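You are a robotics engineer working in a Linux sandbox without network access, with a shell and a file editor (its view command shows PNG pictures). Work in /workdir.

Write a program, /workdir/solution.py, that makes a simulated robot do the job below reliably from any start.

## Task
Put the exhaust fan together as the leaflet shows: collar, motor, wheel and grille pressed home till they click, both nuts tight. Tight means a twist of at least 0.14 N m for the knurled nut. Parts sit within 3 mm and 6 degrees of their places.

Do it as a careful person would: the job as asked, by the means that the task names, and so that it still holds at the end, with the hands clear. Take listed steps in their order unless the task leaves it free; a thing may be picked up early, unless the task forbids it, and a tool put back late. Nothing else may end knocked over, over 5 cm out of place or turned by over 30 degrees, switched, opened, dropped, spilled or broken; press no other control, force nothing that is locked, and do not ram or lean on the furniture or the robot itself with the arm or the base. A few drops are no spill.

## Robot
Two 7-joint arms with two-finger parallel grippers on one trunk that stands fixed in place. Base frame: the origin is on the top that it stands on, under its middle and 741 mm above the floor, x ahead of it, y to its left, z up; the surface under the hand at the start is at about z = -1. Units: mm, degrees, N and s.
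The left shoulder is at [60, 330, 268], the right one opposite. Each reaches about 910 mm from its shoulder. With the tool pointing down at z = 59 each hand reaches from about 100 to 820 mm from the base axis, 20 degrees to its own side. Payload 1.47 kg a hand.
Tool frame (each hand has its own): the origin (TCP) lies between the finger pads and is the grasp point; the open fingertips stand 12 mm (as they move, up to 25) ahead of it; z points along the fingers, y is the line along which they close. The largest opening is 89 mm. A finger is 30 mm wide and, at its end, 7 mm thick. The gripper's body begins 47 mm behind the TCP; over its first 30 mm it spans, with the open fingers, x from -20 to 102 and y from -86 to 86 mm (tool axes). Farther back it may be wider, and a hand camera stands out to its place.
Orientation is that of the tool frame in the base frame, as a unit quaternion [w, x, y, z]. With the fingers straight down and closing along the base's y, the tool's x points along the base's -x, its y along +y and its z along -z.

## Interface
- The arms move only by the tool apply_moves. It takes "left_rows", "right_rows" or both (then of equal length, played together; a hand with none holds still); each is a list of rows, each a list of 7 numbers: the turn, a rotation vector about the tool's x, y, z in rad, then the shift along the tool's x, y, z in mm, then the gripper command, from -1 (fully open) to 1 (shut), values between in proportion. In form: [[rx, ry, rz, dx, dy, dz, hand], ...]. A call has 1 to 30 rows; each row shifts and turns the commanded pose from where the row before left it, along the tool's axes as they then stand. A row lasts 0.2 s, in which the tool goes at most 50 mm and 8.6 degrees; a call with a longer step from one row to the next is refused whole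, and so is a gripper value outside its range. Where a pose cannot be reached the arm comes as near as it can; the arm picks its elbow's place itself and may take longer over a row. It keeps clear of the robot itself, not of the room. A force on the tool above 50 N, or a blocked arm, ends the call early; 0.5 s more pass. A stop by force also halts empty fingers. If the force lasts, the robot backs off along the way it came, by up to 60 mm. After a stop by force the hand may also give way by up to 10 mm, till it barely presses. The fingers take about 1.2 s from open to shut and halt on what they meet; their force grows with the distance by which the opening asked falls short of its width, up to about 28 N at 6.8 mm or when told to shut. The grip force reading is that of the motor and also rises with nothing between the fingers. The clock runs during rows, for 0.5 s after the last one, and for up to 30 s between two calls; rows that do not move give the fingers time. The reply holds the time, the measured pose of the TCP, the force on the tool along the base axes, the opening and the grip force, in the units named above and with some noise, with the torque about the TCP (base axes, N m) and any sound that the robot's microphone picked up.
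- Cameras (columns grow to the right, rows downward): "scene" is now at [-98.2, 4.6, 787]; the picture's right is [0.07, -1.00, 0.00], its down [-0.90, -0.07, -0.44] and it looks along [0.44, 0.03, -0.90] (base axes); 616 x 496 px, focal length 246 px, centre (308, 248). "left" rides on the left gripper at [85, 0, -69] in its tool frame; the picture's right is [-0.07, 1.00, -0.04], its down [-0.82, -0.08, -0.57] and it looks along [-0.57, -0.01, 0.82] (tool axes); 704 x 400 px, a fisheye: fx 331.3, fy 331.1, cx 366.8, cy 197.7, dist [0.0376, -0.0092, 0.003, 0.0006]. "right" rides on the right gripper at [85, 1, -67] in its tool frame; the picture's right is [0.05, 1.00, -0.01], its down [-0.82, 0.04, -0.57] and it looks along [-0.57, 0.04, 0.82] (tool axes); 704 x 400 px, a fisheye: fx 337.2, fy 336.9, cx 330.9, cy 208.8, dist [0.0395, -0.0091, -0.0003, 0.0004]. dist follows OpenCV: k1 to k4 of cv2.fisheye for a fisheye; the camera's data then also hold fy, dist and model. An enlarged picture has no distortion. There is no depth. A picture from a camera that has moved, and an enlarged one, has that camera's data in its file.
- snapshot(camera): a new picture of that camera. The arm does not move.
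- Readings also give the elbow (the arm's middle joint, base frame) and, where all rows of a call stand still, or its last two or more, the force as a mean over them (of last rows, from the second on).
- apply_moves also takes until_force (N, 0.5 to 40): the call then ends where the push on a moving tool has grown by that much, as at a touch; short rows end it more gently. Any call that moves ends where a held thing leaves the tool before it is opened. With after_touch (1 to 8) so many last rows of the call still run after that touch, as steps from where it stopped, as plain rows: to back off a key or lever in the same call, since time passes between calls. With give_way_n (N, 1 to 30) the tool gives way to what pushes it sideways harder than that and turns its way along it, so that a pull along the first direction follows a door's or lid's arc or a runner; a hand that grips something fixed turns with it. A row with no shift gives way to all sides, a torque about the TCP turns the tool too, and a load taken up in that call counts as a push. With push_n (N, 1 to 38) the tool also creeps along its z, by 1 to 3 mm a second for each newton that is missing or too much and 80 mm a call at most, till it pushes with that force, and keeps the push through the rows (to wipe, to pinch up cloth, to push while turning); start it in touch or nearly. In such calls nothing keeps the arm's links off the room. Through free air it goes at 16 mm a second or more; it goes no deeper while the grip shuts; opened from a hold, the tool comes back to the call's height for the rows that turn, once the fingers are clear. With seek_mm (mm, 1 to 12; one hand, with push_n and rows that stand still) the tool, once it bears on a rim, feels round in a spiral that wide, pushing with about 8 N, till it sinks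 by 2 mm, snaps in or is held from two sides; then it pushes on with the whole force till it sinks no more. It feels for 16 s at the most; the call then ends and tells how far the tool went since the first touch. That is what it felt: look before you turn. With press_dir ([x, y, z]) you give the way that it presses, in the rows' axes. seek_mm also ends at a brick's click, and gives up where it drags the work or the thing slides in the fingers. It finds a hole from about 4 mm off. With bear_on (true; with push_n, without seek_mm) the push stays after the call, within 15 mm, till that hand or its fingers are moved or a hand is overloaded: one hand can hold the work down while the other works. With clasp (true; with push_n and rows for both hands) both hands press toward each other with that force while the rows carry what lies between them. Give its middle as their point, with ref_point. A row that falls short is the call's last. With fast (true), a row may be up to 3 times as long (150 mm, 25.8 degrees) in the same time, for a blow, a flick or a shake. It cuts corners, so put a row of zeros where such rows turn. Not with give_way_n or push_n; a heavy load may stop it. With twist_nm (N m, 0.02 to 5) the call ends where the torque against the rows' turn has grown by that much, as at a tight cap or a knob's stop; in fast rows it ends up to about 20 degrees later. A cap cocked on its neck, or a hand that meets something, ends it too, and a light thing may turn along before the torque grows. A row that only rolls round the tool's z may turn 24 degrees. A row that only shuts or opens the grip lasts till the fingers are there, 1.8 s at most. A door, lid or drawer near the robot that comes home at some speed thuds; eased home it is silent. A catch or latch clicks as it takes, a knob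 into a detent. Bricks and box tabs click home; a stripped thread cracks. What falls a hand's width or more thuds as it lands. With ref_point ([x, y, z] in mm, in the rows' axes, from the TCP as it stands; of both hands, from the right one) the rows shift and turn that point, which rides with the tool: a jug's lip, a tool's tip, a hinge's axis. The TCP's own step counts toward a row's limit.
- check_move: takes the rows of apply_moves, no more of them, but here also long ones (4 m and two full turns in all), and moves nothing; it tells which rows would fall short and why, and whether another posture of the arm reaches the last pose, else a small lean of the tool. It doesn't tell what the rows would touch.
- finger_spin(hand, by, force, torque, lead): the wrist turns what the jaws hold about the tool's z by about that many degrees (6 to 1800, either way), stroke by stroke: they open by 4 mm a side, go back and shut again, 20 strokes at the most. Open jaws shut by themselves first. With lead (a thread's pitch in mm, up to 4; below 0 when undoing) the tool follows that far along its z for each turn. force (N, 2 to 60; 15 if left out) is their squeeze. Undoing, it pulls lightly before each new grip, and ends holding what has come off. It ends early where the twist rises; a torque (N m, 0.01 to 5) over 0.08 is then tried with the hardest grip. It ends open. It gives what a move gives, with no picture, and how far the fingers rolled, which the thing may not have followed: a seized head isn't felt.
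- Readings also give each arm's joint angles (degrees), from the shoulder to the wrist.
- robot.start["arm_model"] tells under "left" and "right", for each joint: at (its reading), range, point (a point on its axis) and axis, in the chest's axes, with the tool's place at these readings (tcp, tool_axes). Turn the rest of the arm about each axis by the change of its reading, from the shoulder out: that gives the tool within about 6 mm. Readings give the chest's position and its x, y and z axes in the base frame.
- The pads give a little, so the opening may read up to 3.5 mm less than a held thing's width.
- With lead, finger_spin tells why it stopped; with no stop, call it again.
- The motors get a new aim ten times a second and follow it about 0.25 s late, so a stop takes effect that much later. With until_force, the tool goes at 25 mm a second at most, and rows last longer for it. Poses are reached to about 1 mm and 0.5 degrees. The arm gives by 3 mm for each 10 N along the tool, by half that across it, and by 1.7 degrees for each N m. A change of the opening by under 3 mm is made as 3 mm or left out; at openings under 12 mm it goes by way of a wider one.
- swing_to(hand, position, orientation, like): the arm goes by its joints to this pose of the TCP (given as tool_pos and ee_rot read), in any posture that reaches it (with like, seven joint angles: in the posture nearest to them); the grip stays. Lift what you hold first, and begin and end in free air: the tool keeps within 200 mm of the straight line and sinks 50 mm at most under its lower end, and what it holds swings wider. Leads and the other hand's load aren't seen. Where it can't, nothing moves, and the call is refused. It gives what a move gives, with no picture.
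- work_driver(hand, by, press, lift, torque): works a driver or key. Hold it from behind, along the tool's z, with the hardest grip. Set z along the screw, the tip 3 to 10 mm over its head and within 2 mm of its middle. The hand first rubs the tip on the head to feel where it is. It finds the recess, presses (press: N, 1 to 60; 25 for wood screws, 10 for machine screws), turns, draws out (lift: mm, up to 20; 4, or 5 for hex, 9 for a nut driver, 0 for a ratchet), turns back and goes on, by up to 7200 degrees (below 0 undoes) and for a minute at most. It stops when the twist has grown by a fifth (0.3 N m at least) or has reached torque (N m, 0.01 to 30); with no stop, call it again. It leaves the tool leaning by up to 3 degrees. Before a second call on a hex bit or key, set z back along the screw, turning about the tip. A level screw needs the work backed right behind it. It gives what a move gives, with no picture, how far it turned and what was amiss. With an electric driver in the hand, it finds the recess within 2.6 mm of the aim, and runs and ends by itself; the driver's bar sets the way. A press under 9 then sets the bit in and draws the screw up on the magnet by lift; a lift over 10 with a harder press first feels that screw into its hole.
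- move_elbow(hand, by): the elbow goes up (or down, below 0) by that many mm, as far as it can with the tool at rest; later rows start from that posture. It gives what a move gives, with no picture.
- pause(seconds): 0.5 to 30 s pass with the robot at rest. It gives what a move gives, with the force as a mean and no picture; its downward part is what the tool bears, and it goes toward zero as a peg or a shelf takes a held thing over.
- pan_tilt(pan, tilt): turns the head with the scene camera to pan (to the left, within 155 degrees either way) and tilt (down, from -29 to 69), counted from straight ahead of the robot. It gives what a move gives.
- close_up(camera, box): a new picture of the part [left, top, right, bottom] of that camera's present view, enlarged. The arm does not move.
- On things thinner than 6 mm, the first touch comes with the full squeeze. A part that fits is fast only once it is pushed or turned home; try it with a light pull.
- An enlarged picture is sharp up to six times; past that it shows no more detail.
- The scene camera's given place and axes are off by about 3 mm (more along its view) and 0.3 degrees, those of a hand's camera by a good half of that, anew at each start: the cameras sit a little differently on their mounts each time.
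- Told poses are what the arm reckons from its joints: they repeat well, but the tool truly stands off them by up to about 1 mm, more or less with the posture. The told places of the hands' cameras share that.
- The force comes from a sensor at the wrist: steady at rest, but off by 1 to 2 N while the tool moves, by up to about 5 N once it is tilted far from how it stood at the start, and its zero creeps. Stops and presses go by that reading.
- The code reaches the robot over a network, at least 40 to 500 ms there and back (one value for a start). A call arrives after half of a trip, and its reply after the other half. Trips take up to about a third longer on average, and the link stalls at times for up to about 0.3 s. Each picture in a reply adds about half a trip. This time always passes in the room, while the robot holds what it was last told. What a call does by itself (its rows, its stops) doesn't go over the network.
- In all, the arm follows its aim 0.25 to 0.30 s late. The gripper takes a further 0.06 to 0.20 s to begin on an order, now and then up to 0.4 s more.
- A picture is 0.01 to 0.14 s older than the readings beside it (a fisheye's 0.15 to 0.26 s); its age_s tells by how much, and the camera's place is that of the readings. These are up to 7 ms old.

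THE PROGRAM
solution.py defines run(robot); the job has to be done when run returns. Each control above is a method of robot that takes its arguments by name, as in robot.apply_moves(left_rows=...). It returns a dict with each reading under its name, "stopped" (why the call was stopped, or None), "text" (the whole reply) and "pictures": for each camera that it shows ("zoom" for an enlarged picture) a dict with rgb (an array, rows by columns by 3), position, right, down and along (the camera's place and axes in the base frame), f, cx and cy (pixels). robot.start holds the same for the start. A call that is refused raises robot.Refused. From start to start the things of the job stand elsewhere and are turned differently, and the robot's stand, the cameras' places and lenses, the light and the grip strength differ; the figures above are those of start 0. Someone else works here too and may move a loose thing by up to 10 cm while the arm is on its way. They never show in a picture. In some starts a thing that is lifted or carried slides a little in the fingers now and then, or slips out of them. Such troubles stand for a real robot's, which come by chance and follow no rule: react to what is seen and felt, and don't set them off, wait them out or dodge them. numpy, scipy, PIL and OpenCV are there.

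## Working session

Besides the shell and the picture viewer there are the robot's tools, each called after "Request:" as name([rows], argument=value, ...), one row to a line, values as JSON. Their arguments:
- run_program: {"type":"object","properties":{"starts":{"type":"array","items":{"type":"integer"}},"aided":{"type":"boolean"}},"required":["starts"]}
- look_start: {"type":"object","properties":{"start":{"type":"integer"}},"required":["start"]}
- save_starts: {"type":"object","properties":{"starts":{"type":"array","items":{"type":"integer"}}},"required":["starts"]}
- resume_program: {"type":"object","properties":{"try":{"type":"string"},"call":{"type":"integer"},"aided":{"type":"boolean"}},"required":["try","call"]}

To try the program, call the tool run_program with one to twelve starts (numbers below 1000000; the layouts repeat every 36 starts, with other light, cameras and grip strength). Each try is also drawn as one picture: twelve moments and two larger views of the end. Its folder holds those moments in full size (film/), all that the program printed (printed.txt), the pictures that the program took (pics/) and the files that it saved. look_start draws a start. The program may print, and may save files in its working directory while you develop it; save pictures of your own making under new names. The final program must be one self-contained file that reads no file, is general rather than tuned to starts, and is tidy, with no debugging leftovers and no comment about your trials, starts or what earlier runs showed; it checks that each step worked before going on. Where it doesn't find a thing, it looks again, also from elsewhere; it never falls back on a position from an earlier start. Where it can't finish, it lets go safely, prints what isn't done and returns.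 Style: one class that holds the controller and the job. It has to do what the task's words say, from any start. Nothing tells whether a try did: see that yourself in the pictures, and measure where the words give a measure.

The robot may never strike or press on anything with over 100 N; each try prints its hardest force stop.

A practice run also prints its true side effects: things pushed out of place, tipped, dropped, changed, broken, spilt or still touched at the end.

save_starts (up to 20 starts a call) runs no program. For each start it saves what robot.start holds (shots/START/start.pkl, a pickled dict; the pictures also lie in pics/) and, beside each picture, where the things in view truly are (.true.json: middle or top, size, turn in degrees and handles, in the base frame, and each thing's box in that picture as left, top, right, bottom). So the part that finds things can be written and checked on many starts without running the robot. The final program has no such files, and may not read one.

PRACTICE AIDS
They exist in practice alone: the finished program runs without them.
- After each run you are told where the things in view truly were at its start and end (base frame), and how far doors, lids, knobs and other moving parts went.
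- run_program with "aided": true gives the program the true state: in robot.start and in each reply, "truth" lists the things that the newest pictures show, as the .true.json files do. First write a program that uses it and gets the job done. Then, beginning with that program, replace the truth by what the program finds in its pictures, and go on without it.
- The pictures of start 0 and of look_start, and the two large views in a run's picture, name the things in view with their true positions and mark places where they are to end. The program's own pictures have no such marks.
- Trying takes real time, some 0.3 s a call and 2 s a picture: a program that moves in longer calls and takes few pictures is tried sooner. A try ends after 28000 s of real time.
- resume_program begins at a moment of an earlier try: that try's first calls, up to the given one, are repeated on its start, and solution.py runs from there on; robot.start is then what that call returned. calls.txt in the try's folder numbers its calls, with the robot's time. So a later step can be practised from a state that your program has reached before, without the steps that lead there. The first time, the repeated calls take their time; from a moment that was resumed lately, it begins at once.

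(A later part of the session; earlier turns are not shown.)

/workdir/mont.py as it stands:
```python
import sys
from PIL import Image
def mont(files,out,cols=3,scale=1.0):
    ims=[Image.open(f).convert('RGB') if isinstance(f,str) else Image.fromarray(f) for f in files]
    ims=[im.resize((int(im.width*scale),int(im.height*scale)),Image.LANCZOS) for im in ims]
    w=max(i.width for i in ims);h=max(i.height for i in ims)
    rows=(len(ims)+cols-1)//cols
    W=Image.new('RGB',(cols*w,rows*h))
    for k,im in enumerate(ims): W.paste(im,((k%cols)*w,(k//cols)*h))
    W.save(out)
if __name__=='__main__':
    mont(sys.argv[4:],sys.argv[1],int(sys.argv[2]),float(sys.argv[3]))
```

```bash
cd /workdir && sed -n 294,530p src/e_job.py
```

```text
        self.park(other(hand))
        self.misses.append((hand, then))
        goal, reached = solve(self.arms[hand], [pose], solve(self.arms[hand], [then])[0])
        if not reached[0]:
            raise RuntimeError(f'the {hand} arm does not reach')
        if opening < self.openings[hand] and self.gauge(hand, self.homes[other(hand)], opening)(self.angles(hand)[None]) > 35:
            self.grip(hand, opening)
        stops = self.route(hand, goal[0])
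        for stop in stops[:-1]:
            self.swing(hand, stop)
        self.swing(hand, goal[0], pose)
        if opening != self.openings[hand]:
            self.grip(hand, opening)
        self.misses.pop()

    # ------------------------------------------------------------ looking

    def zoom(self, camera, low, high):
        size = self.lenses[camera]['rgb'].shape[1::-1]
        low = np.clip(low, 0, np.subtract(size, 40))
        picture = self.call('close_up', camera=camera,
                            box=[int(v) for v in (*low, *np.clip(high, low + 40, size))])['pictures']['zoom']
        bodies = self.stands()
        for hand in HANDS:
            palm = palm_solids(self.width(hand))
            bodies += self.limbs(hand, self.angles(hand))[:8 if hand == camera else None]
            bodies.append((finger_solids(self.width(hand)) + (palm[:2] + palm[4:] if hand == camera else palm),
                           self.tool(hand)))
        return make_view(picture, self.trims.get(camera, np.eye(4)), bodies)

    def pixels(self, camera, points):
        eye = self.tool(camera) @ self.mounts[camera] if camera in HANDS else camera_pose(self.lenses[camera])
        return lens_pixels(self.lenses[camera], apply(inverse(eye), points))

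    def look(self, camera, *names, margin=20):
        """An enlarged view of the things, taken once the arm has settled."""
        self.call('pause', seconds=0.5)
        pixels = self.pixels(camera, np.concatenate([apply(self.poses[n], self.shape(n).skin) for n in names]))
        if camera in HANDS:
            middle = np.array([self.lenses[camera]['cx'], self.lenses[camera]['cy']])
            pixels = np.clip(pixels, middle - [235, 200], middle + [235, 130])
        return self.zoom(camera, pixels.min(0) - margin, pixels.max(0) + margin)

    def wide_view(self, hand):
        self.call('pause', seconds=0.5)
        middle = self.lenses[hand]['cx']
        return self.zoom(hand, (middle - 200, 0), (middle + 200, 380))

    def scene_views(self, pan):
        """Enlarged views of all of the mat that the head sees in that direction."""
        if pan != self.pan:
            self.call('pan_tilt', pan=pan, tilt=62)
            self.call('pause', seconds=0.5)
            self.pan, self.lenses['scene'] = pan, self.call('snapshot', camera='scene')['pictures']['scene']
        shown = mat_points(make_view(self.lenses['scene'], np.eye(4), []))
        if not len(shown):
            return []
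        self.mat = cv2.convexHull(np.r_[self.mat, shown])[:, 0]
        pixels = self.pixels('scene', np.concatenate([np.c_[shown, np.full(len(shown), z)] for z in (0, 100)]))
        low, tile = pixels.min(0), np.ptp(pixels, axis=0) / (3, 2)
        return [self.zoom('scene', low + tile * at - 3, low + tile * at + tile + 3) for at in np.ndindex(3, 2)]

    def visit(self, point, distance=130):
        """Brings a hand's camera over the point, and tells which hand that is."""
        best = self.best_hand([shift(*point) @ turn('z', yaw) @ turn('y', 180 + tilt) @ shift(0.4 * distance - 50, 0, -distance)
                               for yaw in range(0, 360, 30) for tilt in (0, -25, 25, -50, 50)], FULL_OPENING)
        self.travel(best.hand, best.tool, then=best.tool)
        return best.hand

    def outlooks(self):
        """Groups of views of the mat, each from one place; the later ones are taken only if they are asked for."""
        behind = 'housing' in self.poses and self.poses['housing'][0, 3] < -50
        if not behind:
            yield self.scene_views(0)
        if not len(self.mat) or self.mat[:, 0].min() < -250:
            yield self.scene_views(155)
        if behind:
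            yield self.scene_views(0)
        for hand in HANDS:
            yield [self.wide_view(hand)]

    def gap(self, name, pose):
        """How far a thing at that pose would be from the table and all else; negative where there is no room for it."""
        part = shape_of(name)
        taken = [apply(at, shape_of(known).middle) for known, at in self.poses.items() if known not in ('housing', 'block')]
        taken += [apply(self.poses['housing'], place + shape_of(known).middle)
                  for known, place in self.fitted.items() if 'housing' in self.poses and shape_of(known) is part]
        skin, stands = apply(pose, part.skin)[None], self.stands() + self.obstacles(*THINGS)
        if any(norm(apply(pose, part.middle) - middle) < 18 for middle in taken) or clearance(stands, skin)[0] < -12:
            return -np.inf
        return min(clearance(self.things('leaflet'), skin)[0], skin[..., 2].min() - self.table)

    def guesses(self, name, views):
        """Poses at which the views may show the thing lying on the mat."""
        part = self.shape(name)
        if name == 'flap' and 'block' in self.poses:
            yield raised(self.poses['block'], 8)
        corners = cv2.boxPoints(cv2.minAreaRect(self.mat))
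        plan = make_plan(views, self.table, corners.min(0) - 150, corners.max(0) + 150)
        for known, pose in self.poses.items():
            blank_out(plan, apply(pose, self.shape(known).skin))
        for rest in part.rests if name in self.last_seen else [part.rests[name in ('collar', 'leaflet', 'flap')]]:
            poses = (pose for pose in likely_poses(part, rest, plan) if self.inside_mat(apply(pose, part.middle)) > -20
                     and self.gap(name, pose) > -9 and colour_share(part, pose, views) > 0.45)
            if name == 'leaflet':
                yield from (pose for pose in poses if unit(plan.eye - pose[:3, 3]) @ pose[:3, 2] > 0.3)
            yield from itertools.islice(poses, 4)

    def search(self, name, outlooks):
        """Looks for a thing on the mat, from one place after another till it is sure; gives its best match."""
        part, others, best = self.shape(name), self.things(), SimpleNamespace(merit=0.0)
        spread = (16, 5, 3, 1, SURE, 2) if name == 'leaflet' else flat(4, 4)
        for views in filter(None, outlooks if len(self.mat) else ()):
            for pose in self.guesses(name, views):
                found = fit(part, pose, views, spread, others, shift(*apply(pose, part.middle)) @ turn('z', heading(pose[:3, 0])))
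                if name in LOOKALIKES:
                    found = fit(part, self.right_way_round(name, found.pose, views), views, flat(2, 2), others)
                self.note('search', name, found)
                best = max(best, changed(found, merit=found.score * min(1, 0.5 + found.seen)), key=merit)
                if best.merit > 0.66:
                    return best
        return best

    def leftover(self, view):
        return unexplained(view, [(self.shape(name), pose) for name, pose in self.poses.items()])

    def tumbled_guesses(self, name, views, spot, reach):
        """Poses of any turn, around the spot, at which the views may show the part; each with a frame that faces the eye."""
        part, found, given = shape_of(name), [], np.zeros((0, 3, 3))
        grid = self.mat_spots(part.radius / 9)
        for view in map(self.leftover, views):
            for height in (45,) if view.pose[2, 3] > 600 else (15, 60, 105):
                found += tumbled_poses(name, view, grid[norm(grid - spot) < reach] + height * UP)
        for _, pose, frame in sorted(found, key=lambda entry: -entry[0])[:5000]:
            marks = apply(pose, part.middle + part.radius * np.array([(0, 0, 0), (0, 0, 1), (part.repeat == 360, 0, 0)]))
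            if (norm(marks - given).max(1) > 0.3 * part.radius + 10).all():
                given = np.r_[given, [marks]]
                if self.gap(name, pose) > -24 and colour_share(part, pose, views) > 0.45:
                    yield pose, frame

    def match_closely(self, name, views, spot):
        """The best match for a part that may lie anyhow around the spot, in a hand's views from two sides."""
        part, others, best = shape_of(name), self.things(), SimpleNamespace(merit=0.0)
        rest = [self.leftover(view) for view in views]
        seated = [(raised(self.seating(name, self.last_seen[name]).pose, 2), None)] if name in self.last_seen else []
        for pose, frame in itertools.chain(seated, itertools.islice(self.tumbled_guesses(name, views, spot, 230), 120)):
            found = fit(part, pose, rest, (3, 3, 12, 7, 7, 5), others, frame)
            if found.score > 0.3:
                again = fit(part, found.pose, views if self.seating(name, found.pose).guided else rest, (2, 2, 4, 6, 6, 4), others)
                found = max(found, again, key=lambda entry: entry.score)
            if -5 < self.gap(name, found.pose) < 9:
                self.note('search', name, found)
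                found.merit = found.score * min(1, 0.5 + found.seen, 0.25 + colour_share(part, found.pose, views, others))
                best = max(best, found, key=merit)
            if best.merit > 0.72:
                break
        return best

    def search_closely(self, name, spots):
        """Looks for a part around one spot after another; gives its best match."""
        visited, best = [], SimpleNamespace(merit=0.0)
        while spots and best.merit < max(0.66 - 0.02 * len(visited), 0.5):
            spot = np.array([*spots.pop(0)[:2], self.table + 40])
            if all(norm(spot - before) > 90 for before in visited):
                visited.append(spot)
                with contextlib.suppress(RuntimeError):
                    views = [self.wide_view(self.visit(spot + (0, 55 * s, 0), 300)) for s in SIDES]
                    best = max(best, self.match_closely(name, views, spot), key=merit)
                if best.merit > 0.42:
                    spots.insert(0, apply(best.pose, shape_of(name).middle))
        return best

    def mat_spots(self, spacing):
        frame, *halves = self.mat_frame()
        ticks = [np.arange(spacing / 2 - half, half, spacing) for half in halves]
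        return apply(frame, np.stack(np.meshgrid(*ticks, [self.table]), -1).reshape(-1, 3))

    def rounds(self, view, start):
        """Spots all over the mat: first those that are hidden in the view and near the start."""
        spots = self.mat_spots(30) + 10 * UP
        spots = spots[clearance(self.obstacles() + self.stands(), spots[:, None]) > 5]
        costs = norm(spots - start) + 500 * in_sight(spots, view.pose[:3, 3], self.things() + view.robot)
        return spread_out(spots, costs + 3 * np.maximum(0, 100 - self.inside_mat(spots)), 190)

    def find(self, name, views, outlooks, needed):
        """Finds a thing: from afar and, if it is a part that is needed now and that leaves doubt, from close by."""
        best, middle, lost = self.search(name, outlooks), shape_of(name).middle, name in self.last_seen
        spots = [apply(self.last_seen[name], middle)] if lost else []
        if best.merit > 0.4:
            spots.append(apply(best.pose, middle))
        refuted = len(spots) == 2 and norm(spots[0] - spots[1]) < 20
        if needed and name in SEATS and (refuted or best.merit < (0.66 if lost else 0.5)):
            start = spots[0] if lost else self.poses['housing'][:3, 3]
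            glimpses = itertools.islice(self.tumbled_guesses(name, views, start, 1200), 8 * lost)
            best = self.search_closely(name, [*spots, *(frame[:3, 3] for _, frame in glimpses), *self.rounds(views[0], start)])
        if best.merit > (0.62 if name == 'leaflet' else 0.45):
            self.poses[name] = best.pose
        elif needed:
            raise RuntimeError(f'the {name} was not found')

    def right_way_round(self, name, pose, views):
        """The pose, turned so that the housing's outlet, the collar's tab or a nut's plain band is where it shows."""
        if name.startswith('nut') and ribbing(pose, 2.3, views) > ribbing(pose, 14.7, views):
            return pose @ shift(z=17) @ turn('x', 180)
        twins = [pose @ twin for twin in LOOKALIKES.get(name, ())]
        return max([pose, *twins], key=lambda twin: 10 * (twin is pose)
                   + (len(twins) and evidence(self.shape(name), twin, views, self.things(name))))

    def survey(self, *needed):
        """Checks that the things still lie where they were, and finds those whose place is not known."""
        self.park(*HANDS)
        names = [name for name in THINGS if name not in self.fitted and not (self.load and self.load.name == name)]
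        first, *outlooks = itertools.tee(self.outlooks(), len(names) + 1)
        views = next(first)
        for name in [name for name in names if name in self.poses]:
            found = fit(self.shape(name), self.poses[name], views, flat(5, 2), self.things(name))
            if found.seen > 0.5 and found.score < 0.42:
                self.note('search', name, found)
                self.forget(name)
            elif found.seen > 0.5 and name not in self.measured:
                self.poses[name] = found.pose
        for name, outlook in zip(sorted(names, key=lambda name: name in needed and name in SEATS), outlooks):
            if name not in self.poses:
                self.find(name, views, outlook, name in needed)

    def measure(self, name, view, *guesses):
        """Learns the exact place of a thing from a hand's view."""
        found = best_fit(self.shape(name), guesses, [view], self.things(name))
        self.note('measure', name, found, view)
        if found.seen > 0.1 and found.score < 0.45:
            self.lose(name, 'is no longer where it was')
        if found.score >= 0.45:
            self.poses[name] = found.pose
            self.measured.add(name)

    def measure_housing(self, hand):
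        """Learns the housing's exact place, and with it the table's height."""
```

```bash
cd /workdir && sed -n 530,758p src/e_job.py
```

```text
        """Learns the housing's exact place, and with it the table's height."""
        view, pose = self.look(hand, 'housing'), self.poses['housing']
        if 'housing' not in self.measured:
            pose = fit(self.shape('housing'), pose, [view], (6, 6, 3, SURE, SURE, 2)).pose
            pose = self.right_way_round('housing', pose, [view])
        self.measure('housing', view, (pose, (2, 2, 1, SURE, SURE, 1)), (pose, (8, 8, 1, SURE, SURE, 4)))
        for name in set(self.poses) - self.measured:
            self.poses[name] = raised(self.poses[name], self.poses['housing'][2, 3] - self.table)
        self.table = self.poses['housing'][2, 3]

    def visit_housing(self):
        """Looks at the housing from over its outlet, which shows even when it is covered."""
        hand = self.visit(apply(self.poses['housing'], (60, 0, 110)))
        self.measure_housing(hand)
        return hand

    def measure_load(self):
        """Learns how the part sits in the fingers; it may have slid between them."""
        name, hand = self.load.name, self.load.hand
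        view, pads = self.look(hand, name, margin=35), self.tool(hand) @ shift(z=fingertip(self.load.width) - 8)
        guesses = [(self.poses[name], (slide, 0.2, slide, 0.2, 1.3 * slide, 0.2)) for slide in (1.5, 5, 11)]
        found = best_fit(shape_of(name), guesses, [view], frame=pads, enough=1)
        self.note('load', name, found, view)
        if found.score < 0.4:
            raise RuntimeError(f'the {name} sits askew in the fingers')
        self.poses[name], self.load.tool = found.pose, inverse(found.pose) @ self.tool(hand)

    def get_ready(self):
        """Raises the arms out of the way, and learns from their fingers how the hands' cameras sit."""
        if not len(mat_points(make_view(self.lenses['scene'], np.eye(4), []))):
            raise RuntimeError('the robot does not stand on the mat with the parts')
        for hand in HANDS:
            views = []
            for step in (lambda: self.move(hand, raised(self.tool(hand), 100)), lambda: self.swing(hand, self.homes[hand])):
                step()
                pixels = self.pixels(hand, apply(self.tool(hand), FINGER_OUTLINE.points))
                view = self.zoom(hand, pixels.min(0) - 35, pixels.max(0) + 35)
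                views.append(changed(view, pose=self.mounts[hand], robot=[]))
            found = fit(FINGER_OUTLINE, np.eye(4), views, (2.5, 2.5, 2.8, 0.15, 0.15, 0.15), frame=self.mounts[hand])
            self.note('trim', found.score, to_step(found.pose))
            if found.score > 0.5:
                self.trims[hand] = inverse(found.pose @ self.mounts[hand]) @ self.mounts[hand]

    # ------------------------------------------------------------ choosing how to take a part

    def comes_free(self, name, pose, lifted, *riders):
        """Whether the part, with those that ride on it, can go straight from one pose to the other."""
        skin, neighbours = self.shape(name).skin, self.obstacles(name, *riders) + self.stands()
        gaps = clearance(neighbours, np.linspace(apply(pose, skin), apply(lifted, skin), 8), enough=2.0)
        return gaps.min() > gaps[0] - 1.9

    def ways_to_take(self, name, pose):
        """The hands and holds that can take the part at that pose, from above or along the fingers; the easiest first."""
        ways, choices, rises = [], holds(name, pose), self.comes_free(name, pose, raised(pose))

        def works(hold, back):
            if back is raised:
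                return rises and slides_off(hold, hold.pose[2, :3])
            return slides_off(hold, -hold.tool[:3, 2]) and self.comes_free(
                name, hold.pose, back(hold.pose @ hold.tool) @ inverse(hold.tool))

        for opening in dict.fromkeys(hold.opening for hold in choices):
            limit = min((way.cost for way in ways), default=np.inf) + 5
            for hand in HANDS:
                group = [hold for hold in choices if hold.opening == opening and hold.cost < limit]
                for back in (raised, drawn_back):
                    costs = self.rate(hand, [hold.pose @ hold.tool for hold in group], opening, back, name)
                    costs = [cost if np.isfinite(cost) and works(hold, back) else np.inf for hold, cost in zip(group, costs)]
                    ways += [changed(hold, hand=hand, back=back, cost=hold.cost + cost)
                             for hold, cost in zip(group, costs) if np.isfinite(cost)]
                    group = [hold for hold, cost in zip(group, costs) if cost > 4]
        return sorted(ways, key=lambda way: way.cost)

    def best_place(self, way, poses, lift):
        """Of poses for the held part, the one that the hand reaches most easily from above."""
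        costs = self.rate(way.hand, poses @ way.tool, min(way.width + 7, FULL_OPENING),
                          lambda tools: raised(tools, lift), way.name)
        while np.isfinite(costs.min()) and not slides_off(way, poses[np.argmin(costs), 2, :3]):
            costs[np.argmin(costs)] = np.inf
        return SimpleNamespace(cost=costs.min(), pose=poses[np.argmin(costs)])

    def open_places(self, name):
        """The poses in the housing's frame at which the part counts as fitted."""
        return np.concatenate([shift(*place) @ likenesses(shape_of(name), 30)
                               for place in SEATS[name].places if place not in self.fitted.values()])

    def best_seat(self, way):
        """The part's easiest place for that hold, and how far above it the hand has to let go."""
        place, housing = SEATS[way.name], self.poses['housing']
        for height in np.arange(place.loose, max(place.entry - 25, place.loose + 1), 15):
            best = self.best_place(way, raised(housing @ self.open_places(way.name), height), place.clear - height)
            if np.isfinite(best.cost):
                break
        return SimpleNamespace(cost=1.5 * best.cost + height / 15, height=height,
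                               pose=inverse(housing) @ raised(best.pose, -height))

    def direct_ways(self, ways, known):
        """The ways with the cost of fitting the part added; known keeps those costs by hand and kind of hold."""
        for way in ways:
            if (way.hand, way.kind) not in known:
                known[way.hand, way.kind] = self.best_seat(way).cost
        return [changed(way, cost=way.cost + known[way.hand, way.kind]) for way in ways]

    def free_spots(self, name, hand):
        """Free places on the mat that this hand and the one nearest to the housing reach well, the best first."""
        radius, spots = shape_of(name).radius, self.mat_spots(20)
        spots = spots[self.inside_mat(spots) > 0.7 * radius + 20]
        room = clearance(self.obstacles(name) + self.stands(), spots[:, None], enough=300.0) - radius
        goal = self.poses.get('housing', self.poses[name])[:3, 3]
        shoulders = self.arms[hand].shoulder, min((arm.shoulder for arm in self.arms.values()), key=lambda s: norm(s - goal))
        costs = ((norm(spots - self.poses[name][:3, 3]) + norm(spots - goal)) / 700
                 + 6 * np.maximum(0, 1 - room / 80) ** 2 + 2 * np.maximum(0, 1 - self.inside_mat(spots) / 250) ** 2
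                 + sum(weight * ((norm(spots[:, :2] - shoulder[:2]) - EASY_REACH) / 200) ** 4
                       for weight, shoulder in zip((1, 0.5), shoulders)))
        return spread_out(spots, np.where(room > 8, costs, np.inf), 100)

    def relay_way(self, name, ways, known):
        """A way to take the part, with targets: poses on the mat from which it is easier to go on."""
        part, options = shape_of(name), []
        upright = part.rests[0] if name != 'flap' else None
        for rank, hand, rest in itertools.product(range(5), HANDS, part.rests[name == 'flap':]):
            if rank > 1 and cheapest(options) or options and cheapest(options).cost < 3 + 3 * rank:
                break
            gain = lean(self.poses[name][:3, 2]) - lean(rest[:3, 2])
            suited = {way.kind: way for way in ways[::-1] if way.hand == hand and can_rest(way, rest)}
            spot = next(itertools.islice(self.free_spots(name, hand), rank, None), None) if suited else None
            if spot is None or lean(rest[:3, 2]) > 100:
                continue
            twins = likenesses(part, 30) if rest is upright else np.eye(4)[None]
            for yaw in range(0, 360 // len(twins), 30):
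                targets = shift(*spot) @ turn('z', yaw) @ rest @ twins
                option = cheapest(changed(way, targets=targets, cost=way.cost + self.best_place(way, targets, 70).cost)
                                  for way in sorted(suited.values(), key=lambda way: way.cost)[:5])
                if option:
                    onward = self.ways_to_take(name, targets[0])
                    righting = [changed(way, cost=way.cost + (10 if can_rest(way, upright) else 25)) for way in onward
                                if upright is not None and rest is not upright and (gain > 60 or can_rest(way, upright))]
                    if then := cheapest(self.direct_ways(onward, known) + righting):
                        options.append(changed(option, cost=option.cost + then.cost))
        return cheapest(options)

    def plan(self, name):
        """How to take the part, with targets where it first has to be put down; None if there is no way."""
        place = apply(self.seating(name).pose, shape_of(name).points)
        around = [body for body in self.obstacles(name) + self.stands() if body[1] is not self.poses['housing']]
        if clearance(around, place[None])[0] < 5:
            return None
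        ways, known = self.ways_to_take(name, self.poses[name]), {}
        direct = cheapest(changed(way, targets=None) for way in self.direct_ways(ways, known))
        if direct and direct.cost < ways[0].cost + 6:
            return direct
        relay = self.relay_way(name, ways, known)
        return relay if not direct or relay and relay.cost + 3 < direct.cost else direct

    def would_help(self, thing, pose, choose):
        """Whether choose() would find a way with the thing at that pose."""
        before, self.poses[thing], way = self.poses[thing], pose, None
        with contextlib.suppress(RuntimeError):
            way = choose()
        self.poses[thing] = before
        return way is not None

    # ------------------------------------------------------------ handling parts

    def pick(self, way):
        name, hand = way.name, way.hand
        self.poses[name] = way.pose
        self.travel(hand, way.back(way.pose @ way.tool), then=way.pose @ way.tool, opening=way.opening)
        view = self.look(hand, name, margin=45)
        self.measure(name, view, *((way.pose, spread) for spread in (flat(5, 4), flat(12, 10), (5, 5, 4, 4, 4, 4))))
        self.poses[name] = self.right_way_round(name, self.poses[name], [view])
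        if apart(way.pose, self.poses[name])[1] > 45:
            raise RuntimeError(f'the {name} lies another way round')
        tool = self.poses[name] @ way.tool
        short = self.move(hand, way.back(tool, 55), tool, until_force=6)
        if short > 3:
            self.misses.append((hand, tool))
            raise RuntimeError(f'the fingers did not get to the {name}')
        if not holding(self.grip(hand, 0), way) or self.width(hand) > way.width + 2.5:
            self.misses.append((hand, tool))
            self.grip(hand, way.opening)
            self.lose(name, 'was not between the fingers')
        self.load, self.heard = changed(way, tries=0), ''
        self.move(hand, way.back(tool), stride=10)

    def let_go(self, opening):
        hand, self.load = self.load.hand, None
        self.grip(hand, opening)
        self.move(hand, raised(self.tool(hand), 80), stride=12)

    def put_down(self, poses):
        """Sets the held part on the mat, at whichever of the poses is easiest."""
        name, hand, best = self.load.name, self.load.hand, self.best_place(self.load, poses, 70)
        if not np.isfinite(best.cost):
            return False
        self.travel(hand, raised(best.pose @ self.load.tool, 50), then=best.pose @ self.load.tool)
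        with contextlib.suppress(RuntimeError):
            self.measure_load()
        if self.load:
            down = best.pose @ self.load.tool
            self.move(hand, raised(down, 35), raised(down, -6), stride=4, until_force=3)
            self.let_go(self.load.opening)
            self.poses[name] = best.pose
        return True

    def set_aside(self):
        """Frees the hand by putting its part down anywhere, in any way that it can lie."""
        name, hand = self.load.name, self.load.hand
        rests = [rest for rest in shape_of(name).rests if can_rest(self.load, rest)] or shape_of(name).rests
        for spot in itertools.islice(self.free_spots(name, hand), 8):
            if self.put_down(np.array([shift(*spot) @ turn('z', yaw) @ rest for rest in rests for yaw in range(0, 360, 30)])):
                return
        raise RuntimeError(f'there is no room to put the {name} down')

    def pusher(self, wall):
        """The hand and tool for pushing the housing away from a wall, whose frame has x outward.

        The fingers bear on that wall, or else on the plate's handle or the inside of the wall opposite.
        """
        spots = shift(122, 0, 82), shift(42, 0, 105) if 'plate' in self.fitted else shift(-50, 0, 86)
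        return self.best_hand([wall @ spot @ turn('y', tilt) @ turn('z', yaw) @ turn('y', 180 + pitch) @ shift(z=-fingertip(0))
                               for spot in spots for tilt in (0, -15) for yaw in (90, 270) for pitch in (0, -30, 30)], 0)

    def shove_housing(self, wall, distance):
        """Pushes the housing along the mat with the shut fingers."""
        best = self.pusher(wall)
        self.travel(best.hand, raised(best.tool), then=best.tool, opening=0)
        if self.move(best.hand, best.tool, until_force=6) > 3:
            self.misses.append((best.hand, best.tool))
```

```bash
cd /workdir && ./lg 044_start121 170 | grep -v "cpu" | grep -n "flap\|block\|TROUBLE\|CHAOS" | head -60
```

```text
9: search block 0.17/0.78 [ 45.8 543.48 -5. ] d
10: search block 0.28/1.00 [392.15 565.53 -5. ] d
11: search block 0.17/0.96 [367.73 553.31 -5. ] d
12: search block 0.02/0.14 [ 16.93 -136.32 -5. ] d
13: search block 0.00/0.00 [ -7.69 -168.84 -5. ] d
14: search block 0.00/0.00 [ -15.42 -179.15 -5. ] d
15: search block 0.00/0.00 [ -48.9 -225.5 -5. ] d
16: search block 0.67/1.00 [ 166.62 -432.57 -5. ] d
17: search flap 0.00/0.00 [ 166.62 -432.57 3. ] d
18: search flap 0.21/1.00 [394.2 611.96 -3.5 ] d
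19: search flap 0.00/0.00 [ 166.62 -432.57 3. ] d
20: search flap 0.72/0.93 [ 166.36 -430.51 3. ] d
43:== state 64 flap_0
44: PLAN flap right 7.6 (5, np.int64(0)) 6.4 False
45: measure flap 0.42/0.74 [ 163.06 -425.93 4.09] d [ 4.15 3.82 3.56 -2.52 3.67 1.47] o011_flap.jpg
46: TROUBLE the flap is no longer where it was
47:== state 76 flap_1
48: search flap 0.00/0.00 [ 166.62 -432.57 0.54] d
49: search flap 0.38/1.00 [-21.16 543.73 -7.46] d
50: search flap 0.67/0.15 [ 65.65 553.74 -7.46] d
51: search flap 0.00/0.00 [ 166.62 -432.57 0.54] d
52: search flap 0.73/0.95 [ 168.99 -431.13 0.54] d
53: search flap 0.00/0.00 [317.38 86.76 8.52] d
54: search flap 0.34/1.00 [ 134.49 -428.09 4.85] d
55: search flap 0.18/1.00 [ 139.59 -484.15 8.11] d
56: search flap 0.24/1.00 [ 202.28 -429.9 109.5 ] d
57: search flap 0.41/1.00 [ 174.46 -411. 1.13] d
58: search flap 0.31/1.00 [ 195.99 -441.56 115.04] d
59: search flap 0.34/1.00 [ 193.33 -424.3 61.12] d
60: search flap 0.34/1.00 [ 149.6 -402.11 3.31] d
61: search flap 0.35/1.00 [ 153.82 -427.87 47.72] d
62: search flap 0.23/1.00 [ 160.41 -361.33 7.61] d
63: search flap 0.32/1.00 [ 169.97 -436.82 30.57] d
64: search flap 0.32/1.00 [ 195.99 -360.95 37.24] d
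65: search flap 0.29/1.00 [ 176.71 -418.4 4.59] d
66: search flap 0.28/1.00 [ 219.93 -445.79 67.63] d
67: search flap 0.19/1.00 [ 144.78 -470.88 14.21] d
68: search flap 0.22/1.00 [ 218.36 -436.48 26.61] d
69: search flap 0.28/1.00 [ 131.64 -421.14 33.97] d
70: search flap 0.24/1.00 [ 217.85 -439.9 51.93] d
71: search flap 0.15/1.00 [ 111.4 -444.42 14.09] d
72: search flap 0.17/1.00 [ 194.7 -458.99 29.89] d
73: search flap 0.15/1.00 [ 194.6 -434.65 29.74] d
74: search flap 0.25/1.00 [ 187.74 -440.43 110.84] d
75: search flap 0.17/1.00 [ 212.06 -446.04 13.63] d
76: search flap 0.11/1.00 [ 231.61 -469.67 117.8 ] d
77: search flap 0.00/0.00 [317.38 86.76 8.52] d
78: search flap 0.42/1.00 [ 153.65 -430.99 49.63] d
79: search flap 0.27/1.00 [ 221.87 -444.52 52.16] d
80: search flap 0.34/1.00 [ 136.82 -436.94 57.26] d
81: search flap 0.25/1.00 [ 151.88 -462.11 23.66] d
82: search flap 0.25/1.00 [ 163.98 -434.36 65.99] d
83: search flap 0.32/1.00 [ 158.73 -429.03 60.4 ] d
84: search flap 0.19/1.00 [ 260.47 -436.33 92.94] d
85: search flap 0.23/1.00 [ 273.05 -423.92 86.69] d
86: search flap 0.54/0.05 [315.35 84.33 13.44] d
87: search flap 0.00/0.00 [317.38 86.76 8.52] d
88: search flap 0.38/0.85 [ 179.98 -454.65 84.84] d
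89: search flap 0.32/1.00 [ 131.46 -441.32 90.68] d
90: search flap 0.35/1.00 [ 154.06 -444.92 21.99] d
```

```bash
cd /workdir && ./lg 044_start126 170 | grep -v "cpu" | grep -n "flap\|block\|TROUBLE\|CHAOS" | head -60; cat dev/x8.py; ls runs/044_start126
```

```text
9: search block 0.24/0.30 [ 80.6 614.25 -5. ] d
10: search block 0.27/0.32 [ 81.46 617.37 -5. ] d
11: search block 0.24/0.84 [341.91 594.34 -5. ] d
12: search block 0.17/1.00 [490.03 591.44 -5. ] d
13: search block 0.00/0.00 [ -90.39 -368.38 -5. ] d
14: search block 0.00/0.00 [ -13.13 -255.06 -5. ] d
15: search block 0.00/0.00 [ -26.01 -255.06 -5. ] d
16: search block 0.00/0.00 [ -44.04 -283.39 -5. ] d
17: search block 0.65/1.00 [ 218.76 -391.99 -5. ] d
18: search block 0.36/1.00 [ 235.49 -378.84 -5. ] d
19: search block 0.43/0.94 [-111.02 -385.57 -5. ] d
20: search flap 0.00/0.00 [ 218.76 -391.99 3. ] d
21: search flap 0.24/1.00 [515.14 639.02 -3.49] d
22: search flap 0.00/0.00 [ 218.76 -391.99 3. ] d
23: search flap 0.54/0.74 [ 220.25 -391.02 3. ] d
24: search flap 0.27/0.81 [ 180.52 -394.98 -3.5 ] d
50:CHAOS collar [ 222.9 -265.5 136.5]
52: TROUBLE the collar slipped out of the fingers
85:== state 135 flap_0
86: PLAN flap right 7.6 (6, np.int64(0)) 6.1 False
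87: measure flap 0.43/0.91 [ 227.48 -394.56 6.48] d [ 2.64 -7.6 0. -0. -0. 4.34] o017_flap.jpg
88: TROUBLE the flap is no longer where it was
89:== state 148 flap_1
90: search flap 0.00/0.00 [ 218.76 -391.99 6.48] d
91: search flap 0.30/1.00 [ 472.96 -641.95 -1.52] d
92: search flap 0.23/1.00 [473.13 544.61 -1.52] d
93: search flap 0.29/1.00 [375.12 594.21 -1.52] d
94: search flap 0.27/1.00 [466.64 578.3 -1.52] d
95: search flap 0.18/1.00 [ 804.5 -591.43 -0.02] d
96: search flap 0.17/1.00 [ 802.81 -616.91 -0.02] d
97: search flap 0.24/1.00 [ 437.33 -700.59 -0.02] d
98: search flap 0.26/1.00 [513.48 636.52 -0.01] d
99: search flap 0.00/0.00 [ 218.76 -391.99 6.48] d
100: search flap 0.68/0.69 [ -84.49 -379.57 -1.52] d
101: PLAN flap right 7.6 (5, np.int64(0)) 6.7 False
102: measure flap 0.19/0.78 [-111.23 -354.48 -1.52] d [36.07 -6.59 0. 0. 0. 22.24] o018_flap.jpg
103: TROUBLE the flap is no longer where it was
104:== state 164 flap_2
105: search flap 0.00/0.00 [ 218.76 -391.99 6.48] d
106: search flap 0.30/1.00 [ 472.34 -641.9 -1.52] d
107: search flap 0.20/1.00 [473.19 544.49 -1.52] d
108: search flap 0.36/0.73 [316.66 566.36 -1.52] d
109: search flap 0.22/1.00 [376.91 593.22 -1.52] d
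110: search flap 0.31/1.00 [ 693.21 -718.26 -0.02] d
111: search flap 0.18/1.00 [ 804.91 -584.67 -0.02] d
112: search flap 0.18/1.00 [ 802.99 -613.94 -0.02] d
113: search flap 0.27/1.00 [ 438.06 -700.73 -0.02] d
114: search flap 0.00/0.00 [ 218.76 -391.99 6.48] d
115: search flap 0.68/0.68 [ -84.22 -379.12 -1.52] d
116: search flap 0.00/0.00 [313.64 64.32 14.65] d
117: search flap 0.45/1.00 [ 254.11 -382.05 10.62] d
118: search flap 0.24/1.00 [ 199.84 -383.97 37.14] d
119: search flap 0.30/1.00 [ 204.67 -392.72 61.06] d
120: search flap 0.33/1.00 [ 172.33 -396.22 62.44] d
121: search flap 0.66/1.00 [ 229.01 -405.73 6.53] d
122: search flap 0.16/1.00 [ 207.74 -455.45 10.57] d
123: search flap 0.27/1.00 [ 192.76 -366.29 60.88] d
124: search flap 0.40/1.00 [ 251.19 -429.06 45.16] d
125: search flap 0.29/1.00 [ 221.54 -444.01 21.22] d
126: search flap 0.29/1.00 [ 208.18 -412.51 98.72] d
ATTEMPTS = 7
class Chaos(Dev):
    P = 0.45
    fuse = None
    def pick(self, way):
        if not hasattr(self, 'rng'): self.rng = np.random.default_rng(int(abs(self.poses['housing'][0, 3]) * 1000)); self.dropped = set()
        super().pick(way)
        self.fuse = self.rng.uniform(0, 1) if way.name not in self.dropped and self.rng.random() < self.P else None
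    def route(self, hand, goal):
        stops = super().route(hand, goal)
        if self.load and self.load.hand == hand and self.fuse is not None:
            way = np.array([self.angles(hand), *stops]); L = np.r_[0, np.cumsum(length(way[:-1], way[1:]))]
            at = self.fuse * L[-1]; self.fuse = None; self.dropped.add(self.load.name)
            q = np.array([np.interp(at, L, c) for c in way.T])
            for s in way[1:][L[1:] < at]: self.swing(hand, s)
            self.swing(hand, q)
            nxt = forward(self.arms[hand], np.array([[np.interp(at + 150, L, c) for c in way.T]]))[0][0]
            step = to_step(inverse(self.tool(hand)) @ nxt); step = step / max(3, norm(step[:3]) / 35, norm(step[3:]) / 8)
            self.log('CHAOS', self.load.name, self.tool(hand)[:3, 3]); print('chaos', self.load.name)
            self.openings[hand] = min(self.load.width + 25, 89); load = self.load
            self.load = None; self.play(hand, np.tile(step, (3, 1))); self.load = load
            self.grip(hand, 0)
        return stops
def run(robot):
    j=Chaos(robot)
    try: j.run()
    except Exception: j.log(traceback.format_exc()); print('EXC')
    import resource; j.log('END cpu', round(time.process_time()), 'MB', resource.getrusage(0).ru_maxrss >> 10)
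calls.txt
film
film.png
log.txt
o001_housing.jpg
o002_housing.jpg
o003_collar.jpg
o004_collar.jpg
o005_collar.jpg
o006_collar.jpg
o007_collar.jpg
o008_collar.jpg
o009_collar.jpg
o010_housing.jpg
o011_collar.jpg
o012_housing.jpg
o013_collar.jpg
o014_housing.jpg
o015_housing.jpg
o016_collar.jpg
o017_flap.jpg
o018_flap.jpg
o019_flap.jpg
o020_housing.jpg
o021_flap.jpg
o022_flap.jpg
o023_flap.jpg
o024_flap.jpg
o025_housing.jpg
o026_flap.jpg
o027_housing.jpg
o028_flap.jpg
o029_motor.jpg
o030_motor.jpg
o031_housing.jpg
o032_motor.jpg
o033_housing.jpg
o034_housing.jpg
o035_motor.jpg
o036_wheel.jpg
o037_wheel.jpg
o038_housing.jpg
o039_wheel.jpg
o040_housing.jpg
o041_wheel.jpg
o042_housing.jpg
o043_housing.jpg
o044_wheel.jpg
o045_plate.jpg
o046_plate.jpg
o047_plate.jpg
o048_plate.jpg
o049_housing.jpg
o050_plate.jpg
o051_nut1.jpg
o052_nut1.jpg
o053_nut1.jpg
o054_nut1.jpg
o055_nut1.jpg
o056_nut1.jpg
o057_nut1.jpg
o058_nut1.jpg
o059_nut1.jpg
o060_nut1.jpg
o061_housing.jpg
o062_nut1.jpg
o063_housing.jpg
o064_nut1.jpg
o065_housing.jpg
o066_housing.jpg
o067_nut1.jpg
o068_nut2.jpg
o069_nut2.jpg
o070_nut2.jpg
o071_housing.jpg
o072_nut2.jpg
o073_housing.jpg
o074_nut2.jpg
o075_housing.jpg
o076_housing.jpg
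o077_nut2.jpg
o078_grille.jpg
o079_grille.jpg
o080_grille.jpg
o081_grille.jpg
o082_housing.jpg
o083_grille.jpg
o084_housing.jpg
o085_grille.jpg
pics
printed.txt
solution.py
state_008_collar_0.pkl
state_056_collar_1.pkl
state_135_flap_0.pkl
state_148_flap_1.pkl
state_164_flap_2.pkl
state_222_flap_3.pkl
state_231_flap_4.pkl
state_267_flap_5.pkl
state_285_flap_6.pkl
state_326_motor_0.pkl
state_343_motor_1.pkl
state_365_motor_2.pkl
state_402_wheel_0.pkl
state_452_plate_0.pkl
state_471_plate_1.pkl
state_514_nut1_0.pkl
state_536_nut1_1.pkl
state_550_nut1_2.pkl
state_588_nut1_3.pkl
state_600_nut1_4.pkl
state_668_nut2_0.pkl
state_687_nut2_1.pkl
state_735_grille_0.pkl
state_754_grille_1.pkl
```

```bash
cd /workdir && python3 mont.py v/m.png 2 1 runs/044_start121/o011_flap.jpg runs/044_start126/o017_flap.jpg runs/044_start121/o012_flap.jpg runs/044_start126/o019_flap.jpg; ./lg 044_start126 170 | grep -v "cpu\|search" | sed -n '/flap_0/,/motor_0/p'; ./lg 044_start121 170 | grep -v "cpu\|search" | sed -n '/flap_0/,$p' | head -50
```

```text
== state 135 flap_0
 PLAN flap right 7.6 (6, np.int64(0)) 6.1 False
 measure flap 0.43/0.91 [ 227.48 -394.56 6.48] d [ 2.64 -7.6 0. -0. -0. 4.34] o017_flap.jpg
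 TROUBLE the flap is no longer where it was
== state 148 flap_1
 PLAN flap right 7.6 (5, np.int64(0)) 6.7 False
 measure flap 0.19/0.78 [-111.23 -354.48 -1.52] d [36.07 -6.59 0. 0. 0. 22.24] o018_flap.jpg
 TROUBLE the flap is no longer where it was
== state 164 flap_2
 PLAN flap right 7.6 (6, np.int64(0)) 5.5 False
 measure flap 0.76/1.00 [ 228.3 -406.22 6.53] d [-0.84 0.21 0.01 -0. 0. -0.89] o019_flap.jpg
CHAOS flap [498.1 10.6 243.7]
221 436.1 apply r [464.4,110.0,227.9] F[-0.1,0.2,-0.2] w32.9/0.1 heard: thud
 RAISED in apply_moves the flap slipped out of the fingers 437.6 [464.5 110. 228. ] None
 TROUBLE the flap slipped out of the fingers
== state 222 flap_3
 PLAN flap left 31.6 (23, np.int64(0)) 7.9 False
 TROUBLE there is no free way for the left arm
== state 231 flap_4
241 485.8 apply r [214.5,-63.3,108.7] F[1.9,0.2,0.1] w0.0/22.7 uf20
 measure housing 0.73/0.97 [293.69 -56.18 -1.18] d [1.75 0.51 0.42 0. 0. 0.27] o020_housing.jpg
 PLAN flap right 31.6 (33, np.int64(0)) 24.6 True
 measure flap 0.90/0.71 [470.63 33.67 0.32] d [-0.06 1.21 -1.16 0.28 0. -0.01] o021_flap.jpg
 RAISED in swing_to the flap slipped out of the fingers 529.6 [ 378.9 -499.5 85.4] stopped (right hand): the held thing left the tool; the commanded pose is now the measu
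 TROUBLE the flap slipped out of the fingers
== state 267 flap_5
 PLAN flap right 7.6 (5, np.int64(0)) 8.8 False
 measure flap 0.20/0.79 [-109.01 -351.69 -1.18] d [36.67 -6.98 0. 0. -0. 21.43] o022_flap.jpg
 TROUBLE the flap is no longer where it was
== state 285 flap_6
 PLAN flap right 31.6 (21, np.int64(3)) 13.3 False
 measure flap 0.78/0.98 [ 472.94 -381.85 0.34] d [-0.05 0.15 -0.62 0.24 0.01 -0.01] o023_flap.jpg
 load flap 0.86/0.73 [285.49 62.37 117.82] d [-0.98 0.3 -0.23 0.11 0.35 0.06] o024_flap.jpg
 measure housing 0.78/0.74 [293.33 -57.15 -2.27] d [-0.94 0.43 -1.09 0.06 0.03 -0.13] o025_housing.jpg
 load flap 0.84/0.73 [285.18 60.34 92.37] d [ 0.04 -0.31 -0.04 -0.09 -0.08 -0.07] o026_flap.jpg
319 631.5 apply r [283.4,84.4,129.1] F[-0.3,-0.7,0.5] w32.0/28.1 {'until_force': 3.5} TOUCH
320 633.4 apply r [283.4,84.4,128.9] F[-1.34,-1.8,7.04] w32.0/28.2 {'push_n': 8, 'give_way_n': 2}
 left [ 0.1 -0.06 30.25 0.03 -0.05 0.13]
 measure housing 0.73/0.79 [293.25 -57.2 -2.55] d [-0.05 0.09 -0.28 0.04 -0.01 0.02] o027_housing.jpg
 measure flap 0.72/0.41 [285.34 60.37 13.15] d [ -0.21 0.11 -29.18 0.65 0.1 -0.42] o028_flap.jpg
 REL flap 1.3 [-0.14 0.19 1.33 0.72 0.04 -0.32]
== state 326 motor_0
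== state 64 flap_0
 PLAN flap right 7.6 (5, np.int64(0)) 6.4 False
 measure flap 0.42/0.74 [ 163.06 -425.93 4.09] d [ 4.15 3.82 3.56 -2.52 3.67 1.47] o011_flap.jpg
 TROUBLE the flap is no longer where it was
== state 76 flap_1
 PLAN flap right 7.6 (5, np.int64(0)) 6.4 False
 measure flap 0.86/0.84 [ 171.3 -433.19 2.62] d [ 1.63 -7.22 1.53 -3.31 -0.95 -0.67] o012_flap.jpg
 RAISED in apply_moves the flap slipped out of the fingers 375.1 [ 170.3 -430.5 141.3] the held thing left the tool; the commanded pose is now the measured one
 TROUBLE the flap slipped out of the fingers
== state 229 flap_2
 PLAN flap right 7.6 (5, np.int64(0)) 6.4 False
 measure flap 0.34/0.77 [ 159.53 -419.88 0.54] d [9.14 7.02 0. 0. 0. 3.95] o013_flap.jpg
 TROUBLE the flap is no longer where it was
== state 245 flap_3
 PLAN flap right 7.6 (5, np.int64(0)) 6.6 False
 measure flap 0.82/0.93 [ 171.38 -433.76 0.8 ] d [-0.11 1. -0.07 0.01 0.02 0.21] o014_flap.jpg
CHAOS flap [218.5 -18.4 303.2]
470 749.0 apply r [196.5,68.5,271.9] F[-0.2,0.3,-0.4] w32.9/0.1 heard: thud, thud
 RAISED in apply_moves the flap slipped out of the fingers 750.4 [196.4 68.1 271.8] None
 TROUBLE the flap slipped out of the fingers
== state 471 flap_4
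 TROUBLE the flap was not found
== state 672 flap_5
 TROUBLE the flap was not found
== state 887 flap_6
 TROUBLE the flap was not found
```

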